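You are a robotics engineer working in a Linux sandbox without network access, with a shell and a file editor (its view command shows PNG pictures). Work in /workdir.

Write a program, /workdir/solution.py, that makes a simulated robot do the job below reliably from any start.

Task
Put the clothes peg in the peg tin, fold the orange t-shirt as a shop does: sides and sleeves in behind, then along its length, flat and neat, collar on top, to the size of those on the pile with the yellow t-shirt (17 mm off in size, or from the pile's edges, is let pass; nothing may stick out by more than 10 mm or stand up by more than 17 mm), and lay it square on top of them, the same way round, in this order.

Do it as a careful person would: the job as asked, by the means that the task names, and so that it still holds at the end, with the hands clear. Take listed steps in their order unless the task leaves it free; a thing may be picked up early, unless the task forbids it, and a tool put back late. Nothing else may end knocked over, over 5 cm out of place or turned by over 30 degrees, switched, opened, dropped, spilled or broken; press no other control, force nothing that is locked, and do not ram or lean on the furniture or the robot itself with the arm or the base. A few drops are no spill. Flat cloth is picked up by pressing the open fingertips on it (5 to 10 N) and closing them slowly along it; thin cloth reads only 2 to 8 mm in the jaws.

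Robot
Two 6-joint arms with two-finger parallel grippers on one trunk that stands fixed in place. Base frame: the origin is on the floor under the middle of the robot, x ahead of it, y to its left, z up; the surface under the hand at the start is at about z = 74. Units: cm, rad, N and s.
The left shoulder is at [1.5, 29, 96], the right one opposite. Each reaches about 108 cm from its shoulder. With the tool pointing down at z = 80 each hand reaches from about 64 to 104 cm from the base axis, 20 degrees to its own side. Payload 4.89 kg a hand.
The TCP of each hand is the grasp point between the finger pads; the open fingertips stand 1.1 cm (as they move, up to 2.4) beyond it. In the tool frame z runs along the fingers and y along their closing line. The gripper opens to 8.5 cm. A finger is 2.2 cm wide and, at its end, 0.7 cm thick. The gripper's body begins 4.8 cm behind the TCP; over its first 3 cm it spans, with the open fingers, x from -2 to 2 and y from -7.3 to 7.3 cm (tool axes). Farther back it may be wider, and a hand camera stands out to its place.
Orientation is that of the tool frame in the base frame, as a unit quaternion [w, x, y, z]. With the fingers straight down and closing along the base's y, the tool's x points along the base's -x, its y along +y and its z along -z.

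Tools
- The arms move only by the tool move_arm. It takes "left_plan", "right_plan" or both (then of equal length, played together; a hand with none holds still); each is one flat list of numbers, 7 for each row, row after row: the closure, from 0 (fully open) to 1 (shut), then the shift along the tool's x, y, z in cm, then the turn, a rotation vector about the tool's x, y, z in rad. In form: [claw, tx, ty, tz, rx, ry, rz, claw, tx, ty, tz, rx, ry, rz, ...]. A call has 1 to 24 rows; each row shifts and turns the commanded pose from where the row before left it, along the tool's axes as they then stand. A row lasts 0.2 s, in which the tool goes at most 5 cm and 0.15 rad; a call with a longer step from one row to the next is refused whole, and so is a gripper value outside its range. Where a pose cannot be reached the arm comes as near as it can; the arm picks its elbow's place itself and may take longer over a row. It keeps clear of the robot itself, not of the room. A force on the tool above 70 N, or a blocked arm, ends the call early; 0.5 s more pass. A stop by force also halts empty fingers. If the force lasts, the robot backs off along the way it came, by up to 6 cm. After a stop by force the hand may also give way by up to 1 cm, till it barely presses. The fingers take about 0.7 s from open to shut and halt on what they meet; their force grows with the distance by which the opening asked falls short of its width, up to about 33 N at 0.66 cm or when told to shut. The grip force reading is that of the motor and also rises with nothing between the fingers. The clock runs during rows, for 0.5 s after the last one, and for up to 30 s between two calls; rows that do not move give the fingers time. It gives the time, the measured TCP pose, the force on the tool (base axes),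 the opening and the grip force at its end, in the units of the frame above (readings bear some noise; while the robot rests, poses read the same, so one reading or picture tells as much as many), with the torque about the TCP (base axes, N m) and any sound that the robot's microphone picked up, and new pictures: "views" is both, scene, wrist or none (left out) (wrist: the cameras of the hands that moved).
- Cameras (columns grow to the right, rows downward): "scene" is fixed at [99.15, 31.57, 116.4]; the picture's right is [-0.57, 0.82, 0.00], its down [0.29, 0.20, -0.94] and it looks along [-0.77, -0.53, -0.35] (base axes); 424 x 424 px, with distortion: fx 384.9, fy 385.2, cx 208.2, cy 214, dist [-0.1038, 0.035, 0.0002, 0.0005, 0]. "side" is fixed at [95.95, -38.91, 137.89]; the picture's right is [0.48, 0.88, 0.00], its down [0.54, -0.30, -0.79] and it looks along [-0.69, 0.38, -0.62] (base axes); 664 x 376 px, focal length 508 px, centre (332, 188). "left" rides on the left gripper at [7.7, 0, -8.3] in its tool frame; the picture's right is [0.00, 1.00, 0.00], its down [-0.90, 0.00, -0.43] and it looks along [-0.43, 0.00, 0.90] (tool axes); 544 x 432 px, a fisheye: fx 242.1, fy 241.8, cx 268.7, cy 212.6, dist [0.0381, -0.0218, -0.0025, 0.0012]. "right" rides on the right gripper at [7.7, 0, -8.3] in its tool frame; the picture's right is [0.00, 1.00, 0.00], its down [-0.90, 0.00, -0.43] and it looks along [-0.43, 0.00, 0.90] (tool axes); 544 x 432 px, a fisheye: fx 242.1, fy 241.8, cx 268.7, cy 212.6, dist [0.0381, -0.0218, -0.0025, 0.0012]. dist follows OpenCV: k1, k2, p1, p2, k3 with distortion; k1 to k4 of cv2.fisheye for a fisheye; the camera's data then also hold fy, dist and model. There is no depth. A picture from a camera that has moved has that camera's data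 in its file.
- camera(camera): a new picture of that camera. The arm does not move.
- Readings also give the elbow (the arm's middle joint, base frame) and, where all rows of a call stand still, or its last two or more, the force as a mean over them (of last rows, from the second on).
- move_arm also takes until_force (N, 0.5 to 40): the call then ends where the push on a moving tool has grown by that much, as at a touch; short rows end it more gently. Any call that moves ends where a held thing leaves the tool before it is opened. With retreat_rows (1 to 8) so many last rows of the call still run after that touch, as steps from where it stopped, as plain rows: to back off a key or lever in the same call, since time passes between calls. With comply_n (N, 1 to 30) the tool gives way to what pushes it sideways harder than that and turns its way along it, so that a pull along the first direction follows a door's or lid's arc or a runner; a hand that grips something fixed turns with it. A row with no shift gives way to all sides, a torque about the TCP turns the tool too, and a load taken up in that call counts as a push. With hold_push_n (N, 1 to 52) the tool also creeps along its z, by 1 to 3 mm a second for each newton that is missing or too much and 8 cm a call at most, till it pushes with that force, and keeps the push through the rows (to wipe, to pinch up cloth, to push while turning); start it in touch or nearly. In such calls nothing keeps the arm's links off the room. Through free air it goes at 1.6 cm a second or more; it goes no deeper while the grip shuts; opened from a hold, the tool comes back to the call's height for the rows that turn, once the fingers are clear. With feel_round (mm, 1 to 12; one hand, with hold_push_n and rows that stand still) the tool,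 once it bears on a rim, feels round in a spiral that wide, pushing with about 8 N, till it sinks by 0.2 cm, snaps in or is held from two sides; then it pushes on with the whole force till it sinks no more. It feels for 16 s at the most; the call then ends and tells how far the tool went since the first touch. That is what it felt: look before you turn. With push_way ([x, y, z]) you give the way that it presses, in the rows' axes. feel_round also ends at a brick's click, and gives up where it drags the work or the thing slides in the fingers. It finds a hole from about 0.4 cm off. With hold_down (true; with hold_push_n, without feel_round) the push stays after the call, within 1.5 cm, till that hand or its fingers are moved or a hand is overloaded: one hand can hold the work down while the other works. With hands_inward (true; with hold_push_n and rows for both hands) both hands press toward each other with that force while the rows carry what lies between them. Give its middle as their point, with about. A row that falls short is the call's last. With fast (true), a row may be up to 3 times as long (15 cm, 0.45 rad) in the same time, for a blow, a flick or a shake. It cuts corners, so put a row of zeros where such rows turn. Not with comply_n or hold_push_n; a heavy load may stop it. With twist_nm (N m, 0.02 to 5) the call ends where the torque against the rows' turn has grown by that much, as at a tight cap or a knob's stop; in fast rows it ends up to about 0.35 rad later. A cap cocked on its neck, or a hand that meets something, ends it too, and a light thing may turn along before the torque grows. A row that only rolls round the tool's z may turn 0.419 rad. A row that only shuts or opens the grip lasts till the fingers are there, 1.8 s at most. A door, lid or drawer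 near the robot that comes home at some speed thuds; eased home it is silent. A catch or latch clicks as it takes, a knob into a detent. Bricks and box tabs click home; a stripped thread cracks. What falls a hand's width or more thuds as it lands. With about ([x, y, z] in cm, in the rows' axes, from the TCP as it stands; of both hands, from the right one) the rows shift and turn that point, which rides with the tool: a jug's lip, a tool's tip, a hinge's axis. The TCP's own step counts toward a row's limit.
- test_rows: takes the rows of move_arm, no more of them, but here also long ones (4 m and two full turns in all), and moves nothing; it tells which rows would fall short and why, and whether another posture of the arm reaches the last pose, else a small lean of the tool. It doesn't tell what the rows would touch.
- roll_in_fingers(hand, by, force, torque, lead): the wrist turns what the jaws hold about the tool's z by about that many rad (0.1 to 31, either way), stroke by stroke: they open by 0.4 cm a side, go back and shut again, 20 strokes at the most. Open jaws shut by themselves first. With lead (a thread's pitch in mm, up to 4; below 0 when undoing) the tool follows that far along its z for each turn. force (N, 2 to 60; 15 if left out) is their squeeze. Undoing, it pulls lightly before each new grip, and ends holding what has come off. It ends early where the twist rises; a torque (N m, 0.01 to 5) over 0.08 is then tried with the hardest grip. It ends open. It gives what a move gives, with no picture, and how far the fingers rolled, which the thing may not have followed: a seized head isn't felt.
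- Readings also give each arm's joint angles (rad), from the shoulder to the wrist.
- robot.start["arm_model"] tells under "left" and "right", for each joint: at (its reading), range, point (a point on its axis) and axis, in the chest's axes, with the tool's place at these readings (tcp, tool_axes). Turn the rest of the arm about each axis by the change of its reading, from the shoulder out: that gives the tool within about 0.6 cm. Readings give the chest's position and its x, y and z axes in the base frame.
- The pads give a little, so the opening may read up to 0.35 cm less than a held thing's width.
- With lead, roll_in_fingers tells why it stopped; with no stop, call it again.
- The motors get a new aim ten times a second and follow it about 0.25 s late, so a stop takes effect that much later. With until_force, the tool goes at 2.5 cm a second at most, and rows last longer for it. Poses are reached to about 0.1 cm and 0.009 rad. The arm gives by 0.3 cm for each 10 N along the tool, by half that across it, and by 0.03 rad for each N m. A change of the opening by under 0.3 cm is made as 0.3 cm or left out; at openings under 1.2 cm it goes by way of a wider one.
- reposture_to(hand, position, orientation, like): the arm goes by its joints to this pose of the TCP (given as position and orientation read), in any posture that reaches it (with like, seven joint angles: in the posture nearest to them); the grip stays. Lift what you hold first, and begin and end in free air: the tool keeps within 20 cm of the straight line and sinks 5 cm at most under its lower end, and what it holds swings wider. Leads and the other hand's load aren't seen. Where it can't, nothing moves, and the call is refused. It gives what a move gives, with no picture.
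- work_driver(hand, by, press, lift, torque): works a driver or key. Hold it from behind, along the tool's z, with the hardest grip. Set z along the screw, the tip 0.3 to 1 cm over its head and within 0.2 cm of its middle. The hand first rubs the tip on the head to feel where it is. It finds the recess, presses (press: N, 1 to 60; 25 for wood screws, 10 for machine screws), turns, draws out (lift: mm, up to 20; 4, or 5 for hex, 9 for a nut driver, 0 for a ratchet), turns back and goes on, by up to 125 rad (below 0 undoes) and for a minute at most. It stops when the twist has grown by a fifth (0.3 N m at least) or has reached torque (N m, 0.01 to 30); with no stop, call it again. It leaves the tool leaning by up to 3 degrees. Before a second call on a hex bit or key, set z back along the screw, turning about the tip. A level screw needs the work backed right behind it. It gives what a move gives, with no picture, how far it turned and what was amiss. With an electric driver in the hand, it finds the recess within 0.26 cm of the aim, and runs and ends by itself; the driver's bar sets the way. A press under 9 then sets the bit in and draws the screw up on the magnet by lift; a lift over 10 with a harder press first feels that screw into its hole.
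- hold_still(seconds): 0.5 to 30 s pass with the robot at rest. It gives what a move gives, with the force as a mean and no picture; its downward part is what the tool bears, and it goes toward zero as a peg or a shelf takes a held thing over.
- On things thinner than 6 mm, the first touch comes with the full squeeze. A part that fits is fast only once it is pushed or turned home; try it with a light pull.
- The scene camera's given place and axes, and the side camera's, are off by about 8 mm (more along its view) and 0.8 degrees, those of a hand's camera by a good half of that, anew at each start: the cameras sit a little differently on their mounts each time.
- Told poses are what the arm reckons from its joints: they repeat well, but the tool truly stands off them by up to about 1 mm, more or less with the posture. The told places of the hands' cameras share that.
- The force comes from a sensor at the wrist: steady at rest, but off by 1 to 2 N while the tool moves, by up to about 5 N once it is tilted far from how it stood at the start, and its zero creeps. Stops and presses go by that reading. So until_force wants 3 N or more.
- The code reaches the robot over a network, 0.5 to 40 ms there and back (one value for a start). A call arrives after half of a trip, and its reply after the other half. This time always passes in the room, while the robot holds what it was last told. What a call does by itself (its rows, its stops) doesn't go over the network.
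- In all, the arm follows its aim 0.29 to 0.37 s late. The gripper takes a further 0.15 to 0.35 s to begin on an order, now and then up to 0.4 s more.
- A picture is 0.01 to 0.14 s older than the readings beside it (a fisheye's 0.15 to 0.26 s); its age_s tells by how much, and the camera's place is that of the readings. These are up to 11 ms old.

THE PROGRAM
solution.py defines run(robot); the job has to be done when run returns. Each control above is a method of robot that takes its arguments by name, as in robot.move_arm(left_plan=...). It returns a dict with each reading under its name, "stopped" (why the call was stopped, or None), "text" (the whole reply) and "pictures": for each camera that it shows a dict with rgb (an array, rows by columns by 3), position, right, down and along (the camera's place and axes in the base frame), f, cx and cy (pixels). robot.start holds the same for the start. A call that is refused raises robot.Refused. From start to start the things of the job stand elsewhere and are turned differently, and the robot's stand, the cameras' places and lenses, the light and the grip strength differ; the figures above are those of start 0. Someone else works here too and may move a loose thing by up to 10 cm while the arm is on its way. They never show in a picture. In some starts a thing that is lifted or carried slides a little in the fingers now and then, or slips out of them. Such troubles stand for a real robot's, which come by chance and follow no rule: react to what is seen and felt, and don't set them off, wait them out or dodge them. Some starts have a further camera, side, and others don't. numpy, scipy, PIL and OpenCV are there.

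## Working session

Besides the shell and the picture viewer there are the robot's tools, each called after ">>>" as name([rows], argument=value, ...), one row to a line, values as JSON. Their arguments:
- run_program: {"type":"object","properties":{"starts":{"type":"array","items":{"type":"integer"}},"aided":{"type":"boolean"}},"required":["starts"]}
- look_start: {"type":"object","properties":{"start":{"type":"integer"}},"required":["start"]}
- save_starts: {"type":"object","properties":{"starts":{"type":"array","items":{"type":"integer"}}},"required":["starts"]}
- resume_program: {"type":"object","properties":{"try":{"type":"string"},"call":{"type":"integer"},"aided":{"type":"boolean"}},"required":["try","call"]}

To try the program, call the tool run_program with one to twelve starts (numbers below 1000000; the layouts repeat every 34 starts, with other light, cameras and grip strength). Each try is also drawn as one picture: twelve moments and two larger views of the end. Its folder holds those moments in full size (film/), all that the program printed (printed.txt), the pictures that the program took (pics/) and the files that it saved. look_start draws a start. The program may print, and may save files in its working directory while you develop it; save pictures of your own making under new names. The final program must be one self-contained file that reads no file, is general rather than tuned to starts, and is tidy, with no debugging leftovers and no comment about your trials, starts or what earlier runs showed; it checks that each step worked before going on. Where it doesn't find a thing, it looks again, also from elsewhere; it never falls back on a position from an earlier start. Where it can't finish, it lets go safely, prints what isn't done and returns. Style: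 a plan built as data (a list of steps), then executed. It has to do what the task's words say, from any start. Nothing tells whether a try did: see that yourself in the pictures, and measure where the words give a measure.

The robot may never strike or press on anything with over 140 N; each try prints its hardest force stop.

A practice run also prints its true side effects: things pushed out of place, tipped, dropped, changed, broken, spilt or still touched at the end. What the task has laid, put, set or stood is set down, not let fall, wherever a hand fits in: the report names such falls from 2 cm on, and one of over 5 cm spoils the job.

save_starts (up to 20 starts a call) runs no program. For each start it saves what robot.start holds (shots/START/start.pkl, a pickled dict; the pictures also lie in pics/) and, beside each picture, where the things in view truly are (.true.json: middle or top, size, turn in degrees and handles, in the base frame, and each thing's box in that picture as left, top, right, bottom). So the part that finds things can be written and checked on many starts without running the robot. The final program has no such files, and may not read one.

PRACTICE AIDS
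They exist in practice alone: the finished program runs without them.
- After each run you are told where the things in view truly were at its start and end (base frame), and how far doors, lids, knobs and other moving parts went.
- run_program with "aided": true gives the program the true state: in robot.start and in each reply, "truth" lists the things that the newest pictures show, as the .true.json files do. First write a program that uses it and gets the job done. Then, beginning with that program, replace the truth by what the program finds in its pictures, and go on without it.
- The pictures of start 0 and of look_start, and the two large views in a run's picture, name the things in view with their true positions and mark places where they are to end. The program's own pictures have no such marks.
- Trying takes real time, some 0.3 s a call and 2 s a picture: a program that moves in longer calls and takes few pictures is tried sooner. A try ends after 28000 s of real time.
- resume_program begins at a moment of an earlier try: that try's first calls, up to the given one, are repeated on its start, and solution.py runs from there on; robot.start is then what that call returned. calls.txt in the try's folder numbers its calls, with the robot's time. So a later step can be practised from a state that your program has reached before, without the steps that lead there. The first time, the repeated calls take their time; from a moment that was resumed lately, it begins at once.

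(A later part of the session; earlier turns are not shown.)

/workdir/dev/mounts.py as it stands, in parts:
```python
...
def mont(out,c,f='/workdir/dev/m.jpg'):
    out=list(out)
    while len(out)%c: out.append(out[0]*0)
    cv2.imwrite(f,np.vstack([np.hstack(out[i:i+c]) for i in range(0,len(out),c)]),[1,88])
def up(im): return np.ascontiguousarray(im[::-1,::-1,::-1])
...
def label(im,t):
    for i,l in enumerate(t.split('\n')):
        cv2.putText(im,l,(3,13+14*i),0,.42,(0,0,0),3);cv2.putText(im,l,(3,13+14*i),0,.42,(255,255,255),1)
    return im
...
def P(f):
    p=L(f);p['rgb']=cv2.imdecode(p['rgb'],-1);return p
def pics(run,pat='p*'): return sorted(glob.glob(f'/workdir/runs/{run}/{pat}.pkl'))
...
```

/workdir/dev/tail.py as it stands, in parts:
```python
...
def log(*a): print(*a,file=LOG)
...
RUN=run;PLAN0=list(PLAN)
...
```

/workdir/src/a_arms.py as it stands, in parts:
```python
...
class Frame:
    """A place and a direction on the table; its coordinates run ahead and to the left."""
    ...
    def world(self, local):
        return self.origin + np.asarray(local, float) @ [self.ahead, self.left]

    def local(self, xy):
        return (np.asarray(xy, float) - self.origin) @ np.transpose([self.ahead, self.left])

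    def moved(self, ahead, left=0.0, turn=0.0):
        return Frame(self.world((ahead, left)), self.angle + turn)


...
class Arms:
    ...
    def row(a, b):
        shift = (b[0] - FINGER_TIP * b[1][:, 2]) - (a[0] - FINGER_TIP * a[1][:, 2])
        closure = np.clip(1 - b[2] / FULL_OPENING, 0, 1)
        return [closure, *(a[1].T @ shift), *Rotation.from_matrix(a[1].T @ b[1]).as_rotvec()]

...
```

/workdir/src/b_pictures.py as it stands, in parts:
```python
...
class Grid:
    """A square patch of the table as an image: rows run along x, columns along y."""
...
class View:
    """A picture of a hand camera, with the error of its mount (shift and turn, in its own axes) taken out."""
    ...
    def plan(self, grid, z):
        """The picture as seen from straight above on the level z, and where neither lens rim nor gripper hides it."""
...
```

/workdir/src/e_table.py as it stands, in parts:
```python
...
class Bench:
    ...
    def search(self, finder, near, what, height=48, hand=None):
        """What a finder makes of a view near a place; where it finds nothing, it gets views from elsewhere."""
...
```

>>> run_program(starts=[473,462,457,467,463,455,459,460,464,465,466,469], aided=true)

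```text
start 473: the program ran to its end; ended at 527 s after 270 calls; force stops 0; side effects: none; picture: runs/049_start473/film.png
truly, at the start (base frame, cm): clothes peg middle [86.5, 8.8, 74.8], turned 10.0 degrees; peg tin top [78.1, 25.4, 74.4], turned -90.0 degrees; orange t-shirt middle [86.9, -19.5, 77.2], its own corners (two of the hem, then the upper outer ends) [[79.0, -20.2, 74.1], [86.2, -19.1, 74.1], [92.1, -29.2, 74.1], [81.1, -11.9, 74.1]], the middle of its top edge [95.3, -21.5, 74.5], 21% lying open; peg tin middle [78.1, 25.4, 76.0], turned -90.0 degrees
truly, at the end (base frame, cm): clothes peg middle [78.1, 25.6, 75.2], turned -45.0 degrees; peg tin top [78.1, 25.4, 74.4], turned -90.0 degrees; orange t-shirt middle [84.7, -29.7, 76.3], its own corners (two of the hem, then the upper outer ends) [[80.2, -28.7, 74.1], [86.6, -19.8, 74.2], [88.5, -40.5, 74.8], [79.5, -29.3, 78.5]], the middle of its top edge [81.5, -26.7, 75.5], 23% lying open; miniature television middle [103.5, -51.0, 76.7], turned -86.0 degrees; peg tin middle [78.1, 25.4, 76.0], turned -90.0 degrees; miniature window shade middle [111.3, -49.0, 75.4], turned -88.0 degrees; miniature canvas middle [103.5, -60.5, 75.3], turned -90.0 degrees; miniature fireplace middle [119.2, -49.0, 81.5], turned -84.0 degrees
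truly, parts that move: kettle switch turns from 0 (shut) to 14 (open) degrees: 0 at the start, 0 to 0 on the way, 0 at the end
variant 0
Could not spread the shirt face down: the shirt does not get flat.
Could not spread the shirt face down: the arms do not get where they should.
Not done: spread the shirt face down; fold the right side in; fold the left side in; fold the left sleeve in; fold the right sleeve in; fold the shirt along its length; bring the pile within reach; lay the shirt on the pile; have the shirt lie flat and square.

start 462: the program ran to its end; ended at 792 s after 414 calls; force stops 0; side effects: none; picture: runs/049_start462/film.png
truly, at the start (base frame, cm): clothes peg middle [70.5, -10.3, 74.8], turned -18.0 degrees; peg tin top [73.5, 8.3, 74.4], turned -76.0 degrees; orange t-shirt middle [85.7, -29.7, 77.2], its own corners (two of the hem, then the upper outer ends) [[78.0, -31.6, 74.1], [85.0, -29.5, 74.1], [92.4, -38.5, 74.1], [78.9, -23.2, 74.1]], the middle of its top edge [94.4, -30.4, 74.5], 20% lying open; peg tin middle [73.5, 8.3, 76.0], turned -76.0 degrees
truly, at the end (base frame, cm): clothes peg middle [73.4, 8.3, 75.2], turned -31.0 degrees; peg tin top [73.5, 8.3, 74.4], turned -76.0 degrees; orange t-shirt middle [91.5, -33.9, 75.4], its own corners (two of the hem, then the upper outer ends) [[74.8, -32.6, 74.9], [91.9, -14.2, 74.2], [93.6, -17.2, 75.7], [91.3, -50.8, 74.1]], the middle of its top edge [92.8, -39.7, 74.1], 36% lying open; peg tin middle [73.5, 8.3, 76.0], turned -76.0 degrees
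truly, parts that move: kettle switch turns from 0 (shut) to 14 (open) degrees: 0 at the start, 0 to 0 on the way, 0 at the end
variant 1
Could not spread the shirt face down: the fingers did not get the cloth.
Could not spread the shirt face down: the fingers did not get the cloth.
Could not spread the shirt face down: the fingers did not get the cloth.
Could not spread the shirt face down: the fingers did not get the cloth.
Could not spread the shirt face down: the fingers did not get the cloth.
Could not spread the shirt face down: the fingers did not get the cloth.
Not done: spread the shirt face down; fold the right side in; fold the left side in; fold the left sleeve in; fold the right sleeve in; fold the shirt along its length; bring the pile within reach; lay the shirt on the pile; have the shirt lie flat and square.

start 457: the program ran to its end; ended at 475 s after 252 calls; force stops 0; side effects: none; picture: runs/049_start457/film.png
truly, at the start (base frame, cm): clothes peg middle [73.4, 30.8, 74.8], turned -98.0 degrees; peg tin top [60.6, 38.6, 74.4], turned -80.0 degrees; orange t-shirt middle [73.3, 5.9, 77.2], its own corners (two of the hem, then the upper outer ends) [[65.3, 6.1, 74.1], [72.6, 6.3, 74.1], [77.4, -4.3, 74.1], [68.4, 14.0, 74.1]], the middle of its top edge [81.4, 3.0, 74.5], 21% lying open; peg tin middle [60.6, 38.6, 76.0], turned -80.0 degrees
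truly, at the end (base frame, cm): clothes peg middle [60.9, 38.5, 75.2], turned -35.0 degrees; peg tin top [60.6, 38.6, 74.4], turned -80.0 degrees; orange t-shirt middle [91.0, 26.2, 79.4], its own corners (two of the hem, then the upper outer ends) [[98.4, 30.7, 78.4], [99.2, 22.6, 79.1], [91.4, 26.4, 79.5], [96.7, 25.1, 81.2]], the middle of its top edge [102.0, 24.8, 77.7], 28% lying open; folded yellow t-shirt middle [90.2, 24.4, 77.1], turned -81.0 degrees; folded blue t-shirt middle [90.6, 25.2, 75.0], turned -84.0 degrees; kettle switch middle [99.3, 62.3, 79.8], turned to 0.0 degrees (shut 0.0, open 14.0); mug middle [85.0, 63.0, 80.7], turned -70.0 degrees; kettle lid middle [109.1, 67.5, 97.5], turned to -0.0 degrees (shut 0.0, open 82.0); peg tin middle [60.6, 38.6, 76.0], turned -80.0 degrees; kettle middle [109.0, 64.7, 87.4], turned -90.0 degrees; kettle base middle [109.0, 67.8, 77.1], turned -90.0 degrees; miniature television middle [88.5, -36.0, 76.7], turned -86.0 degrees
truly, parts that move: kettle switch turns from 0 (shut) to 14 (open) degrees: 0 at the start, 0 to 0 on the way, 0 at the end; kettle lid turns from 0 (shut) to 82 (open) degrees: -0 at the start, -0 to -0 on the way, -0 at the end
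variant 0
Could not bring the pile within reach: the result is not as it should be.
Could not have the shirt lie flat and square: the result is not as it should be.
Not done: have the shirt lie flat and square.
x -10.4..10.9 y -11.4..10.3 size 21.3x21.7
relief [80.9, 81.8, 81.9]

start 467: the program ran to its end; ended at 398 s after 213 calls; force stops 0; side effects: none; picture: runs/049_start467/film.png
truly, at the start (base frame, cm): clothes peg middle [67.9, 29.9, 74.8], turned -46.0 degrees; peg tin top [63.8, 49.3, 74.4], turned -92.0 degrees; orange t-shirt middle [70.2, 14.8, 77.2], its own corners (two of the hem, then the upper outer ends) [[62.6, 12.4, 74.1], [69.4, 15.0, 74.1], [77.4, 6.4, 74.1], [62.9, 20.9, 74.1]], the middle of its top edge [78.8, 14.7, 74.5], 20% lying open; peg tin middle [63.8, 49.3, 76.0], turned -92.0 degrees; mug middle [85.0, 73.0, 80.7], turned -70.0 degrees
truly, at the end (base frame, cm): clothes peg middle [64.2, 48.7, 75.2], turned -48.0 degrees; peg tin top [63.8, 49.3, 74.4], turned -92.0 degrees; orange t-shirt middle [89.9, 36.5, 79.5], its own corners (two of the hem, then the upper outer ends) [[98.4, 34.0, 78.7], [96.9, 29.3, 78.6], [94.8, 38.3, 79.1], [93.7, 31.8, 80.4]], the middle of its top edge [101.5, 34.6, 78.3], 27% lying open; folded yellow t-shirt middle [90.2, 35.5, 77.1], turned -112.0 degrees; folded blue t-shirt middle [90.8, 35.3, 75.0], turned -115.0 degrees; kettle switch middle [99.3, 72.3, 79.8], turned to 0.0 degrees (shut 0.0, open 14.0); peg tin middle [63.8, 49.3, 76.0], turned -92.0 degrees; mug middle [85.0, 73.0, 80.7], turned -70.0 degrees; kettle lid middle [109.1, 77.5, 97.5], turned to -0.0 degrees (shut 0.0, open 82.0); kettle middle [109.0, 74.7, 87.4], turned -90.0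 degrees; miniature television middle [88.5, -26.0, 76.7], turned -86.0 degrees; kettle base middle [109.0, 77.8, 77.1], turned -90.0 degrees
truly, parts that move: kettle switch turns from 0 (shut) to 14 (open) degrees: 0 at the start, 0 to 0 on the way, 0 at the end; kettle lid turns from 0 (shut) to 82 (open) degrees: -0 at the start, -0 to -0 on the way, -0 at the end
variant 1
Could not bring the pile within reach: the result is not as it should be.
Done.
x -12.0..11.7 y -9.3..9.9 size 23.8x19.2
relief [80.7, 81.0, 81.0]

start 463: the program ran to its end; ended at 346 s after 193 calls; force stops 0; side effects: none; picture: runs/049_start463/film.png
truly, at the start (base frame, cm): clothes peg middle [45.2, -6.9, 74.8], turned 49.0 degrees; peg tin top [37.3, 9.0, 74.4], turned -85.0 degrees; orange t-shirt middle [45.4, -35.4, 77.2], its own corners (two of the hem, then the upper outer ends) [[38.3, -38.9, 74.1], [44.6, -35.4, 74.1], [53.8, -42.6, 74.1], [37.3, -30.5, 74.1]], the middle of its top edge [54.0, -34.2, 74.5], 21% lying open; peg tin middle [37.3, 9.0, 76.0], turned -85.0 degrees; miniature television middle [63.5, -66.0, 76.7], turned -86.0 degrees; miniature fireplace middle [79.2, -64.0, 81.5], turned -84.0 degrees; miniature window shade middle [71.3, -64.0, 75.4], turned -88.0 degrees; folded yellow t-shirt middle [68.1, -7.5, 77.1], turned -98.0 degrees; folded blue t-shirt middle [69.1, -7.8, 75.0], turned -100.0 degrees; mug middle [60.0, 33.0, 80.7], turned -70.0 degrees
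truly, at the end (base frame, cm): clothes peg middle [37.5, 9.0, 75.2], turned -39.0 degrees; peg tin top [37.3, 9.0, 74.4], turned -85.0 degrees; orange t-shirt middle [67.0, -7.2, 79.4], its own corners (two of the hem, then the upper outer ends) [[76.4, -4.2, 78.7], [75.4, -11.2, 78.6], [73.2, -2.9, 79.1], [69.3, -14.3, 79.8]], the middle of its top edge [78.2, -9.3, 78.3], 26% lying open; folded yellow t-shirt middle [68.1, -7.5, 77.1], turned -98.0 degrees; folded blue t-shirt middle [69.1, -7.8, 75.0], turned -100.0 degrees; mug middle [60.0, 33.0, 80.7], turned -70.0 degrees; kettle lid middle [84.1, 37.5, 97.5], turned to -0.0 degrees (shut 0.0, open 82.0); mug middle [60.0, 49.0, 80.7], turned -120.0 degrees; kettle switch middle [74.3, 32.3, 79.8], turned to 0.0 degrees (shut 0.0, open 14.0); kettle middle [84.0, 34.7, 87.4], turned -90.0 degrees; kettle base middle [84.0, 37.8, 77.1], turned -90.0 degrees; peg tin middle [37.3, 9.0, 76.0], turned -85.0 degrees
truly, parts that move: kettle switch turns from 0 (shut) to 14 (open) degrees: 0 at the start, 0 to 0 on the way, 0 at the end; kettle lid turns from 0 (shut) to 82 (open) degrees: -0 at the start, -0 to -0 on the way, -0 at the end
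variant 0
Done.
x -11.5..10.8 y -9.9..9.6 size 22.4x19.5
relief [80.9, 81.3, 81.4]

start 455: the program ran to its end; ended at 343 s after 197 calls; force stops 0; side effects: none; picture: runs/049_start455/film.png
truly, at the start (base frame, cm): clothes peg middle [43.3, 3.2, 74.8], turned 161.0 degrees; peg tin top [42.3, 16.1, 74.4], turned -100.0 degrees; orange t-shirt middle [55.1, -11.4, 77.2], its own corners (two of the hem, then the upper outer ends) [[47.2, -11.6, 74.1], [54.5, -11.0, 74.1], [59.8, -21.4, 74.1], [49.9, -3.5, 74.1]], the middle of its top edge [63.4, -13.9, 74.5], 21% lying open; folded yellow t-shirt middle [70.4, 9.4, 77.1], turned -76.0 degrees; peg tin middle [42.3, 16.1, 76.0], turned -100.0 degrees; folded blue t-shirt middle [71.4, 10.6, 75.0], turned -79.0 degrees; mug middle [65.0, 43.0, 80.7], turned -70.0 degrees; kettle switch middle [79.3, 42.3, 79.8], turned to 0.0 degrees (shut 0.0, open 14.0)
truly, at the end (base frame, cm): clothes peg middle [42.4, 15.9, 75.2], turned 126.0 degrees; peg tin top [42.3, 16.1, 74.4], turned -100.0 degrees; orange t-shirt middle [69.3, 9.3, 79.5], its own corners (two of the hem, then the upper outer ends) [[77.8, 12.2, 79.0], [77.9, 10.0, 79.0], [71.2, 15.1, 79.1], [70.6, 9.8, 81.1]], the middle of its top edge [80.1, 10.6, 78.3], 25% lying open; folded yellow t-shirt middle [70.4, 9.4, 77.1], turned -76.0 degrees; folded blue t-shirt middle [71.4, 10.6, 75.0], turned -79.0 degrees; kettle switch middle [79.3, 42.3, 79.8], turned to 0.0 degrees (shut 0.0, open 14.0); mug middle [65.0, 43.0, 80.7], turned -70.0 degrees; kettle lid middle [89.1, 47.5, 97.5], turned to -0.0 degrees (shut 0.0, open 82.0); kettle middle [89.0, 44.7, 87.4], turned -90.0 degrees; peg tin middle [42.3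, 16.1, 76.0], turned -100.0 degrees; kettle base middle [89.0, 47.8, 77.1], turned -90.0 degrees; miniature television middle [68.5, -56.0, 76.7], turned -86.0 degrees; miniature window shade middle [76.3, -54.0, 75.4], turned -88.0 degrees; miniature fireplace middle [84.2, -54.0, 81.5], turned -84.0 degrees
truly, parts that move: kettle switch turns from 0 (shut) to 14 (open) degrees: 0 at the start, 0 to 0 on the way, 0 at the end; kettle lid turns from 0 (shut) to 82 (open) degrees: -0 at the start, -0 to -0 on the way, -0 at the end
variant 1
Done.
x -11.4..10.3 y -9.7..9.4 size 21.7x19.1
relief [80.7, 81.5, 81.6]

start 459: the program ran to its end; ended at 814 s after 426 calls; force stops 0; side effects: none; picture: runs/049_start459/film.png
truly, at the start (base frame, cm): clothes peg middle [47.0, -8.2, 74.8], turned 47.0 degrees; peg tin top [49.4, 13.5, 74.4], turned -88.0 degrees; orange t-shirt middle [51.3, -21.6, 77.2], its own corners (two of the hem, then the upper outer ends) [[43.5, -22.9, 74.1], [50.6, -21.3, 74.1], [57.3, -30.9, 74.1], [45.0, -14.6, 74.1]], the middle of its top edge [59.9, -23.0, 74.5], 20% lying open; peg tin middle [49.4, 13.5, 76.0], turned -88.0 degrees; miniature television middle [73.5, -61.0, 76.7], turned -86.0 degrees; miniature window shade middle [81.3, -59.0, 75.4], turned -88.0 degrees; miniature fireplace middle [89.2, -59.0, 81.5], turned -84.0 degrees; folded yellow t-shirt middle [74.2, 2.0, 77.1], turned -89.0 degrees; mug middle [70.0, 38.0, 80.7], turned -70.0 degrees; folded blue t-shirt middle [75.2, 2.4, 75.0], turned -92.0 degrees
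truly, at the end (base frame, cm): clothes peg middle [49.6, 13.3, 75.2], turned -43.0 degrees; peg tin top [49.4, 13.5, 74.4], turned -88.0 degrees; orange t-shirt middle [65.2, -30.6, 75.2], its own corners (two of the hem, then the upper outer ends) [[58.2, -27.6, 74.7], [69.8, -13.2, 74.2], [45.3, -22.7, 74.5], [78.6, -46.3, 74.1]], the middle of its top edge [58.6, -44.9, 74.2], 53% lying open; peg tin middle [49.4, 13.5, 76.0], turned -88.0 degrees; miniature canvas middle [73.5, -70.5, 75.3], turned -90.0 degrees; mug middle [70.0, 38.0, 80.7], turned -70.0 degrees; folded yellow t-shirt middle [74.2, 2.0, 77.1], turned -89.0 degrees; miniature television middle [73.5, -61.0, 76.7], turned -86.0 degrees; folded blue t-shirt middle [75.2, 2.4, 75.0], turned -92.0 degrees
truly, parts that move: kettle switch turns from 0 (shut) to 14 (open) degrees: 0 at the start, 0 to 0 on the way, 0 at the end
variant 0
Could not spread the shirt face down: the shirt does not get flat.
Could not spread the shirt face down: the shirt does not get flat.
Not done: spread the shirt face down; fold the right side in; fold the left side in; fold the left sleeve in; fold the right sleeve in; fold the shirt along its length; bring the pile within reach; lay the shirt on the pile; have the shirt lie flat and square.

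start 460: the program ran to its end; ended at 342 s after 191 calls; force stops 0; side effects: none; picture: runs/049_start460/film.png
truly, at the start (base frame, cm): clothes peg middle [47.7, 4.5, 74.8], turned -36.0 degrees; peg tin top [43.6, 17.0, 74.4], turned -104.0 degrees; orange t-shirt middle [51.9, -21.3, 77.2], its own corners (two of the hem, then the upper outer ends) [[44.0, -22.1, 74.1], [51.2, -20.9, 74.1], [57.3, -30.9, 74.1], [46.0, -13.9, 74.1]], the middle of its top edge [60.3, -23.1, 74.5], 21% lying open; peg tin middle [43.6, 17.0, 76.0], turned -104.0 degrees; folded yellow t-shirt middle [71.5, 9.0, 77.1], turned -79.0 degrees; folded blue t-shirt middle [72.6, 10.2, 75.0], turned -82.0 degrees; mug middle [65.0, 43.0, 80.7], turned -70.0 degrees
truly, at the end (base frame, cm): clothes peg middle [43.7, 16.8, 75.2], turned -59.0 degrees; peg tin top [43.6, 17.0, 74.4], turned -104.0 degrees; orange t-shirt middle [71.4, 9.0, 79.6], its own corners (two of the hem, then the upper outer ends) [[78.6, 12.0, 78.3], [78.4, 2.9, 79.9], [71.4, 13.0, 79.8], [75.1, 12.8, 81.4]], the middle of its top edge [82.3, 9.8, 78.3], 25% lying open; folded yellow t-shirt middle [71.5, 9.0, 77.1], turned -79.0 degrees; folded blue t-shirt middle [72.6, 10.2, 75.0], turned -82.0 degrees; kettle switch middle [79.3, 42.3, 79.8], turned to 0.0 degrees (shut 0.0, open 14.0); mug middle [65.0, 43.0, 80.7], turned -70.0 degrees; kettle lid middle [89.1, 47.5, 97.5], turned to -0.0 degrees (shut 0.0, open 82.0); kettle middle [89.0, 44.7, 87.4], turned -90.0 degrees; peg tin middle [43.6, 17.0, 76.0], turned -104.0 degrees; kettle base middle [89.0, 47.8, 77.1], turned -90.0 degrees; miniature television middle [68.5, -56.0, 76.7], turned -86.0 degrees;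 miniature fireplace middle [84.2, -54.0, 81.5], turned -84.0 degrees; miniature window shade middle [76.3, -54.0, 75.4], turned -88.0 degrees
truly, parts that move: kettle switch turns from 0 (shut) to 14 (open) degrees: 0 at the start, 0 to 0 on the way, 0 at the end; kettle lid turns from 0 (shut) to 82 (open) degrees: -0 at the start, -0 to -0 on the way, -0 at the end
variant 1
Done.
x -10.3..11.2 y -9.2..8.6 size 21.5x17.7
relief [80.8, 81.5, 81.6]

start 464: the program ran to its end; ended at 337 s after 186 calls; force stops 0; side effects: none; picture: runs/049_start464/film.png
truly, at the start (base frame, cm): clothes peg middle [43.6, -3.8, 74.8], turned -66.0 degrees; peg tin top [39.0, 14.7, 74.4], turned -92.0 degrees; orange t-shirt middle [52.3, -23.2, 77.2], its own corners (two of the hem, then the upper outer ends) [[45.2, -26.6, 74.1], [51.6, -23.1, 74.1], [60.7, -30.4, 74.1], [44.3, -18.2, 74.1]], the middle of its top edge [60.9, -22.1, 74.5], 21% lying open; miniature television middle [63.5, -61.0, 76.7], turned -86.0 degrees; folded yellow t-shirt middle [65.2, 1.9, 77.1], turned -67.0 degrees; folded blue t-shirt middle [66.0, 2.7, 75.0], turned -70.0 degrees; miniature window shade middle [71.3, -59.0, 75.4], turned -88.0 degrees; peg tin middle [39.0, 14.7, 76.0], turned -92.0 degrees; miniature fireplace middle [79.2, -59.0, 81.5], turned -84.0 degrees; miniature canvas middle [63.5, -70.5, 75.3], turned -90.0 degrees; mug middle [60.0, 38.0, 80.7], turned -70.0 degrees
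truly, at the end (base frame, cm): clothes peg middle [39.5, 14.5, 75.2], turned -46.0 degrees; peg tin top [39.0, 14.7, 74.4], turned -92.0 degrees; orange t-shirt middle [63.9, 2.1, 79.7], its own corners (two of the hem, then the upper outer ends) [[69.3, 5.4, 78.8], [71.6, 1.0, 78.7], [63.4, 8.3, 79.8], [70.5, 0.0, 81.0]], the middle of its top edge [75.5, 4.7, 78.4], 25% lying open; folded yellow t-shirt middle [65.2, 1.9, 77.1], turned -67.0 degrees; folded blue t-shirt middle [66.0, 2.7, 75.0], turned -70.0 degrees; kettle switch middle [74.3, 37.3, 79.8], turned to 0.0 degrees (shut 0.0, open 14.0); mug middle [60.0, 38.0, 80.7], turned -70.0 degrees; peg tin middle [39.0, 14.7, 76.0], turned -92.0 degrees; kettle lid middle [84.0, 42.5, 97.5], turned to -0.0 degrees (shut 0.0, open 82.0); kettle middle [84.0, 39.7, 87.4], turned -90.0 degrees; miniature television middle [63.5, -61.0, 76.7], turned -86.0 degrees; miniature window shade middle [71.3, -59.0, 75.4], turned -88.0 degrees; miniature fireplace middle [79.2, -59.0, 81.5], turned -84.0 degrees; kettle base middle [84.0, 42.8, 77.1], turned -90.0 degrees
truly, parts that move: kettle switch turns from 0 (shut) to 14 (open) degrees: 0 at the start, 0 to 0 on the way, 0 at the end; kettle lid turns from 0 (shut) to 82 (open) degrees: -0 at the start, -0 to -0 on the way, -0 at the end
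variant 1
Done.
x -11.3..11.1 y -8.6..9.3 size 22.4x17.9
relief [81.3, 81.8, 81.8]

start 465: the program ran to its end; ended at 483 s after 232 calls; force stops 0; side effects: none; picture: runs/049_start465/film.png
truly, at the start (base frame, cm): clothes peg middle [35.5, 6.8, 74.8], turned -45.0 degrees; peg tin top [36.9, 18.3, 74.4], turned -103.0 degrees; orange t-shirt middle [55.2, -22.2, 77.2], its own corners (two of the hem, then the upper outer ends) [[47.3, -22.7, 74.1], [54.5, -21.8, 74.1], [60.2, -32.0, 74.1], [49.7, -14.5, 74.1]], the middle of its top edge [63.6, -24.4, 74.5], 21% lying open; folded yellow t-shirt middle [59.3, 2.1, 77.1], turned -79.0 degrees; folded blue t-shirt middle [60.4, 3.3, 75.0], turned -81.0 degrees; peg tin middle [36.9, 18.3, 76.0], turned -103.0 degrees; mug middle [60.0, 43.0, 80.7], turned -70.0 degrees; miniature fireplace middle [79.2, -54.0, 81.5], turned -84.0 degrees; miniature television middle [63.5, -56.0, 76.7], turned -86.0 degrees; kettle switch middle [74.3, 42.3, 79.8], turned to 0.0 degrees (shut 0.0, open 14.0); miniature window shade middle [71.3, -54.0, 75.4], turned -88.0 degrees; kettle lid middle [84.1, 47.5, 97.5], turned to -0.0 degrees (shut 0.0, open 82.0)
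truly, at the end (base frame, cm): clothes peg middle [37.4, 17.7, 75.2], turned -59.0 degrees; peg tin top [36.9, 18.3, 74.4], turned -103.0 degrees; orange t-shirt middle [58.5, 2.2, 79.5], its own corners (two of the hem, then the upper outer ends) [[65.8, 4.5, 78.9], [66.2, -0.3, 78.6], [60.4, 6.2, 80.2], [64.4, 1.4, 80.4]], the middle of its top edge [70.0, 6.2, 78.3], 27% lying open; folded yellow t-shirt middle [59.3, 2.1, 77.1], turned -79.0 degrees; folded blue t-shirt middle [60.4, 3.3, 75.0], turned -81.0 degrees; peg tin middle [36.9, 18.3, 76.0], turned -103.0 degrees; miniature television middle [63.5, -56.0, 76.7], turned -86.0 degrees; mug middle [60.0, 43.0, 80.7], turned -70.0 degrees; kettle switch middle [74.3, 42.3, 79.8], turned to 0.0 degrees (shut 0.0, open 14.0); miniature window shade middle [71.3, -54.0, 75.4], turned -88.0 degrees; miniature fireplace middle [79.2, -54.0, 81.5], turned -84.0 degrees; kettle middle [84.0, 44.7, 87.4], turned -90.0 degrees; kettle lid middle [84.1, 47.5, 97.5], turned to -0.0 degrees (shut 0.0, open 82.0)
truly, parts that move: kettle switch turns from 0 (shut) to 14 (open) degrees: 0 at the start, 0 to 0 on the way, 0 at the end; kettle lid turns from 0 (shut) to 82 (open) degrees: -0 at the start, -0 to -0 on the way, -0 at the end
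variant 1
Could not find the things on the table: the clothes peg is not to be seen.
Done.
x -11.6..11.9 y -9.1..10.8 size 23.4x19.9
relief [80.8, 81.1, 81.3]

start 466: the program ran to its end; ended at 337 s after 182 calls; force stops 0; side effects: none; picture: runs/049_start466/film.png
truly, at the start (base frame, cm): clothes peg middle [42.2, -1.6, 74.8], turned 93.0 degrees; peg tin top [36.0, 19.7, 74.4], turned -99.0 degrees; orange t-shirt middle [51.4, -19.4, 77.2], its own corners (two of the hem, then the upper outer ends) [[43.5, -18.5, 74.1], [50.8, -18.9, 74.1], [54.6, -30.0, 74.1], [47.2, -10.9, 74.1]], the middle of its top edge [59.2, -23.0, 74.5], 21% lying open; folded yellow t-shirt middle [65.4, 8.7, 77.1], turned -101.0 degrees; miniature fireplace middle [79.2, -54.0, 81.5], turned -84.0 degrees; folded blue t-shirt middle [66.4, 8.5, 75.0], turned -103.0 degrees; miniature window shade middle [71.3, -54.0, 75.4], turned -88.0 degrees; miniature television middle [63.5, -56.0, 76.7], turned -86.0 degrees; peg tin middle [36.0, 19.7, 76.0], turned -99.0 degrees; miniature window wall middle [87.4, -61.5, 82.1], turned -90.0 degrees; mug middle [60.0, 43.0, 80.7], turned -70.0 degrees; kettle switch middle [74.3, 42.3, 79.8], turned to 0.0 degrees (shut 0.0, open 14.0); miniature plain wall middle [92.6, -61.5, 82.1], turned -90.0 degrees; kettle lid middle [84.0, 47.5, 97.5], turned to -0.0 degrees (shut 0.0, open 82.0); miniature canvas middle [63.5, -65.5, 75.3], turned -90.0 degrees; miniature cabinet middle [71.5, -68.0, 76.8], turned -86.0 degrees
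truly, at the end (base frame, cm): clothes peg middle [36.2, 19.6, 75.2], turned 127.0 degrees; peg tin top [36.0, 19.7, 74.4], turned -99.0 degrees; orange t-shirt middle [65.0, 9.2, 79.4], its own corners (two of the hem, then the upper outer ends) [[73.3, 11.5, 78.7], [71.6, 4.0, 78.3], [70.2, 13.5, 79.3], [67.8, 2.9, 80.4]], the middle of its top edge [76.3, 6.4, 78.3], 27% lying open; folded yellow t-shirt middle [65.4, 8.7, 77.1], turned -101.0 degrees; folded blue t-shirt middle [66.4, 8.5, 75.0], turned -103.0 degrees; kettle switch middle [74.3, 42.3, 79.8], turned to 0.0 degrees (shut 0.0, open 14.0); mug middle [60.0, 43.0, 80.7], turned -70.0 degrees; kettle lid middle [84.0, 47.5, 97.5], turned to -0.0 degrees (shut 0.0, open 82.0); kettle middle [84.0, 44.7, 87.4], turned -90.0 degrees; peg tin middle [36.0, 19.7, 76.0], turned -99.0 degrees; kettle base middle [84.0, 47.8, 77.1], turned -90.0 degrees; miniature television middle [63.5, -56.0, 76.7], turned -86.0 degrees; miniature window shade middle [71.3, -54.0, 75.4], turned -88.0 degrees; miniature fireplace middle [79.2, -54.0, 81.5], turned -84.0 degrees
truly, parts that move: kettle switch turns from 0 (shut) to 14 (open) degrees: 0 at the start, 0 to 0 on the way, 0 at the end; kettle lid turns from 0 (shut) to 82 (open) degrees: -0 at the start, -0 to -0 on the way, -0 at the end
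variant 0
Done.
x -11.3..11.8 y -9.5..9.4 size 23.0x18.9
relief [80.5, 80.9, 81.1]

start 469: the program ran to its end; ended at 324 s after 183 calls; force stops 0; side effects: none; picture: runs/049_start469/film.png
truly, at the start (base frame, cm): clothes peg middle [40.1, -7.0, 74.8], turned 16.0 degrees; peg tin top [35.9, 12.5, 74.4], turned -97.0 degrees; orange t-shirt middle [45.7, -29.6, 77.2], its own corners (two of the hem, then the upper outer ends) [[37.8, -29.1, 74.1], [45.1, -29.2, 74.1], [49.5, -40.0, 74.1], [41.2, -21.3, 74.1]], the middle of its top edge [53.8, -32.8, 74.5], 21% lying open; miniature television middle [63.5, -61.0, 76.7], turned -86.0 degrees; miniature fireplace middle [79.2, -59.0, 81.5], turned -84.0 degrees; folded yellow t-shirt middle [62.7, 5.2, 77.1], turned -82.0 degrees; miniature window shade middle [71.3, -59.0, 75.4], turned -88.0 degrees; folded blue t-shirt middle [63.8, 6.2, 75.0], turned -85.0 degrees; miniature canvas middle [63.5, -70.5, 75.3], turned -90.0 degrees; peg tin middle [35.9, 12.5, 76.0], turned -97.0 degrees; miniature cabinet middle [71.5, -73.0, 76.8], turned -86.0 degrees; mug middle [60.0, 38.0, 80.7], turned -70.0 degrees; miniature window wall middle [87.4, -66.5, 82.1], turned -90.0 degrees; miniature bookshelf middle [78.8, -74.0, 75.4], turned -90.0 degrees; kettle switch middle [74.3, 37.3, 79.8], turned to 0.0 degrees (shut 0.0, open 14.0); miniature plain wall middle [92.6, -66.5, 82.1], turned -90.0 degrees
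truly, at the end (base frame, cm): clothes peg middle [35.9, 12.5, 75.2], turned -51.0 degrees; peg tin top [35.9, 12.5, 74.4], turned -97.0 degrees; orange t-shirt middle [63.0, 5.1, 79.6], its own corners (two of the hem, then the upper outer ends) [[69.9, 9.8, 78.5], [71.2, 2.9, 78.5], [64.6, 10.3, 79.3], [70.3, 1.0, 80.1]], the middle of its top edge [74.9, 5.1, 77.2], 27% lying open; folded yellow t-shirt middle [62.7, 5.2, 77.1], turned -82.0 degrees; folded blue t-shirt middle [63.8, 6.2, 75.0], turned -85.0 degrees; kettle switch middle [74.3, 37.3, 79.8], turned to 0.0 degrees (shut 0.0, open 14.0); mug middle [60.0, 38.0, 80.7], turned -70.0 degrees; kettle lid middle [84.0, 42.5, 97.5], turned to -0.0 degrees (shut 0.0, open 82.0); kettle middle [84.0, 39.7, 87.4], turned -90.0 degrees; peg tin middle [35.9, 12.5, 76.0], turned -97.0 degrees; kettle base middle [84.0, 42.8, 77.1], turned -90.0 degrees; miniature television middle [63.5, -61.0, 76.7], turned -86.0 degrees
truly, parts that move: kettle switch turns from 0 (shut) to 14 (open) degrees: 0 at the start, 0 to 0 on the way, 0 at the end; kettle lid turns from 0 (shut) to 82 (open) degrees: -0 at the start, -0 to -0 on the way, -0 at the end
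variant 0
Done.
x -10.2..12.2 y -9.5..9.1 size 22.4x18.7
relief [80.9, 81.5, 81.6]
```

```bash
cd /workdir; cat > dev/spr.py <<'E'
# spr.py N RUN... : first N pictures of the spreading, with true corners (hem red, sleeve tips blue, neck green)
exec(open('/workdir/dev/mounts.py').read())
n=int(sys.argv[1]);out=[]
for run in sys.argv[2:]:
    run,_,k=run.partition(':');k=int(k or 0);row=[]
    for f in pics(run,'p*spread*')[k:k+n]:
        p=P(f);v=View(p,p['mount']);t=p['truth'].get('orange t-shirt');G=Grid(t['centre'] if t else p['shirt'],29,4.8)
        im=v.plan(G,74.8)[0].copy()
        if t:
            for q,c in zip(t['own_corners']+[t['neck']],[(255,0,0),(160,0,160),(0,0,255),(0,200,255),(0,160,0)]): cv2.circle(im,tuple(np.int32((np.array(q[:2])-G.origin)*G.per_cm)[::-1].tolist()),4,c,-1)
        row.append(label(up(im),run[9:]+' '+f.split('/')[-1][1:3]+f[-5]))
    out+=row+[row[0]*0]*(n-len(row))
mont(out,min(n,7))
E
python3 dev/spr.py 7 049_start473 049_start462 049_start459 049_start460; for s in 473 462 459; do echo "# $s"; sed -n '/== 2/,$p' runs/049_start$s/log.txt | grep -v "pic \|find_flat\|loose_end\|see_shirt" | head -22 | cut -c1-150; done
```

```text
# 473
== 2 spread the shirt face down
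[32] 65.7s spread_shirt
  [34] 67.7s stretch_out S([87.6, -19.8],321)
     room_for -> F([82.9, 1.0],-70.0)
    [34] 67.7s pinch {r:B([94.3, -27.2],out-139)} 4.20
       easiest_axes -> {r:yaw-49,lean0}
         l:z104.0 w8.51 r:z74.3 w0.59 T[[79.0,-20.2,74.1],[86.2,-19.2,74.1],[94.0,-27.5,75.0],[81.1,-11.9,74.1]] n[95.5,-21.4,74.5] top85.0 o0.2
    [44] 88.8s pinch {l:B([85.3, 0.2],out20)} 4.20
       easiest_axes -> {l:yaw-70,lean0}
         l:z74.2 w0.43 r:z77.5 w0.49 T[[86.7,-10.7,74.1],[90.0,-13.3,74.1],[97.5,-39.6,78.3],[80.3,2.1,74.4]] n[82.3,-22.5,74.2] top79.5 o0.33
     room_for -> F([62.9, -22.0],0.0)
    [51] 102.8s tauten 21.80
         half 21.9
    [59] 116.7s let_go {l:(0 0) r:(0 0)} 4.20
         l:z83.6 w4.22 r:z82.9 w4.16 T[[72.9,-4.5,74.7],[71.2,-35.1,75.1],[98.8,-39.9,75.1],[99.2,-2.9,74.2]] n[86.3,-22.5,74.6] top78.8 o0.63
  [63] 123.8s lay_by_hem S([86.5, -20.8],967) F([71.7, -19.6],176.6)
     room_for -> F([69.9, -43.0],50.0)
    [63] 123.8s pinch {l:B([75.0, -5.1],out177) r:B([73.5, -34.2],out177)} 3.20
       easiest_axes -> {l:yaw-93,lean0 r:yaw-93,lean0}
         l:z74.2 w0.2 r:z74.2 w0.36 T[[74.8,-4.7,74.1],[73.1,-35.2,74.6],[98.7,-40.0,75.0],[99.2,-2.7,74.2]] n[86.3,-22.5,74.6] top78.8 o0.62
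    [70] 140.4s tauten 17.00
         half 16.4
# 462
== 2 spread the shirt face down
[32] 67.5s spread_shirt
  [34] 69.7s stretch_out S([85.9, -30.1],307)
     room_for -> F([78.0, -19.2],-70.0)
    [34] 69.7s pinch {r:B([93.5, -36.0],out-125)} 4.20
       easiest_axes -> {r:yaw-35,lean0}
         l:z103.9 w8.52 r:z74.2 w0.52 T[[78.0,-31.7,74.1],[85.0,-29.5,74.1],[93.8,-36.5,74.9],[78.9,-23.2,74.1]] n[94.5,-30.4,74.5] top85.0 o0.19
    [44] 90.5s pinch {l:B([80.2, -19.6],out20)} 4.20
       easiest_axes -> {l:yaw-62,lean16}
         l:z74.3 w0.48 r:z77.5 w0.48 T[[85.2,-28.9,74.1],[88.9,-29.5,74.2],[92.8,-60.2,78.1],[78.2,-17.7,74.1]] n[76.9,-42.4,74.2] top79.6 o0.36
     room_for -> F([59.0, -41.2],10.0)
    [50] 103.3s tauten 21.80
         half 21.9
    [58] 117.5s let_go {l:(0 0) r:(0 0)} 4.20
         l:z83.1 w4.16 r:z82.6 w4.2 T[[65.0,-24.8,75.2],[70.9,-55.4,74.9],[98.9,-52.3,76.2],[93.0,-16.8,74.1]] n[82.4,-37.4,74.6] top78.5 o0.63
  [62] 124.0s lay_by_hem S([81.6, -37.3],946) F([67.1, -40.0],-168.7)
     room_for -> F([64.0, -48.2],40.0)
    [62] 124.0s pinch {l:B([66.9, -25.2],out-169) r:B([72.5, -53.6],out-169)} 3.20
       easiest_axes -> {l:yaw-79,lean0 r:yaw-79,lean0}
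         l:z74.2 w0.23 r:z74.2 w0.2 T[[66.7,-24.4,74.2],[72.6,-55.1,74.7],[99.1,-52.4,76.2],[93.0,-16.8,74.1]] n[82.4,-37.4,74.6] top78.3 o0.62
    [69] 140.8s tauten 17.00
         half 15.4
# 459
== 2 spread the shirt face down
[32] 66.6s spread_shirt
  [34] 68.3s stretch_out S([51.7, -22.2],311)
     room_for -> F([53.6, -14.3],-90.0)
    [34] 68.3s pinch {r:B([59.1, -28.8],out-133)} 4.20
       easiest_axes -> {r:yaw-43,lean0}
         l:z104.0 w8.52 r:z74.3 w0.6 T[[43.5,-22.9,74.1],[50.6,-21.3,74.1],[58.9,-29.0,74.1],[45.0,-14.6,74.1]] n[59.9,-23.0,74.5] top85.1 o0.19
    [44] 88.7s pinch {l:B([60.0, -17.4],out0)} 4.20
       easiest_axes -> {l:yaw-90,lean0}
         l:z74.4 w0.48 r:z77.5 w0.6 T[[46.7,-14.8,74.2],[52.8,-33.2,74.2],[53.5,-57.1,77.3],[60.2,-16.1,74.5]] n[48.9,-33.5,75.3] top79.4 o0.37
     room_for -> F([36.6, -37.3],10.0)
    [49] 99.7s tauten 21.80
         half 21.68
    [57] 112.2s let_go {l:(0 0) r:(0 0)} 4.20
         l:z82.5 w4.16 r:z82.5 w4.2 T[[57.0,-9.5,74.2],[53.0,-37.0,74.2],[75.4,-47.0,74.8],[70.1,-13.3,74.2]] n[62.7,-31.0,74.6] top78.8 o0.45
  [61] 119.3s stretch_out S([65.2, -29.0],695)
     room_for -> F([55.6, -14.3],-90.0)
    [61] 119.3s pinch {r:B([73.2, -46.6],out-9)} 4.20
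       easiest_axes -> {r:yaw-99,lean0}
         l:z104.0 w4.16 r:z74.3 w0.56 T[[57.0,-9.5,74.2],[53.0,-37.0,74.2],[73.3,-47.4,74.9],[70.1,-13.3,74.2]] n[62.7,-31.0,74.6] top78.8 o0.44
    [71] 141.5s pinch {l:B([57.5, -16.3],out0)} 4.20
       easiest_axes -> {l:yaw-90,lean0}
```

View /workdir/dev/m.jpg

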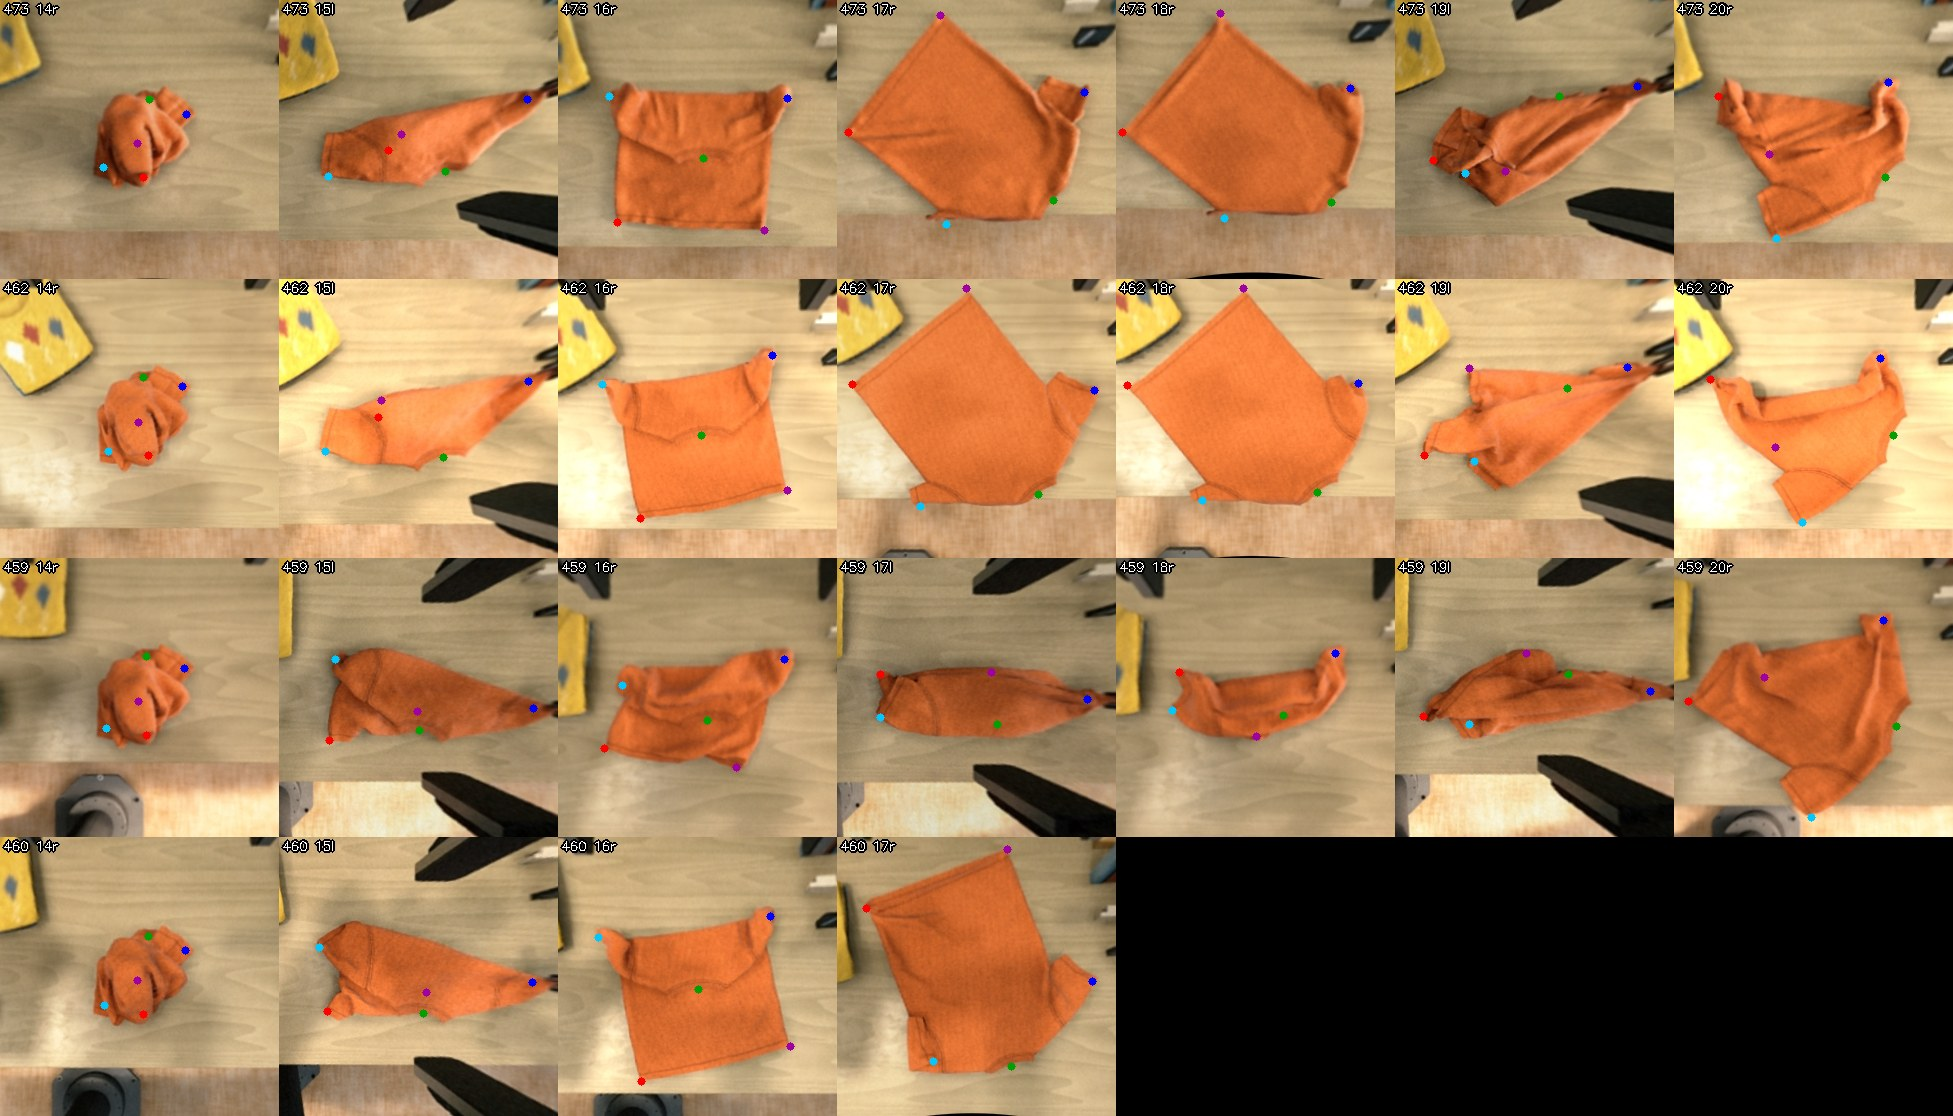

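```bash
cd /workdir; cat > dev/trail.py <<'E'
exec(open('/workdir/dev/mounts.py').read());import re
rows=[]
for d in sum((sorted(glob.glob(f'/workdir/runs/{a}_*')) for a in sys.argv[1:]),[]):
    run=d.split('/')[-1];s=open(d+'/log.txt').read();fs=pics(run,'p*stretch*')
    if not fs: continue
    x,y,a=map(float,re.search(r'room_for -> F\(\[(.*?), (.*?)\],(.*?)\)',s).groups());F=Frame((x,y),a)
    m=re.search(r'pinch \{r:B\(\[(.*?), (.*?)\],out(.*?)\).*?yaw(-?\d+).*?r:z\S+ w(\S+)',s,re.S);b=F.local([float(m[1]),float(m[2])])
    p=P(fs[0]);v=View(p,p['mount']);G=Grid((0,0),19,6);G.places=F.moved(8,0,90).world(G.places);im=v.plan(G,74.8)[0].copy()
    v=re.search(r'variant (\d)',s)
    rows.append((b[0],label(up(im)[20:-20],f"{run[9:]} b{b[0]:.0f},{b[1]:.0f} y{int(m[4])-a:.0f} w{m[5]} v{v and v[1]}")))
mont([r[1] for r in sorted(rows,key=lambda r:r[0])],min(8,len(rows)))
E
python3 dev/trail.py 039 040 041 046 049
```

```text
(no output)
```

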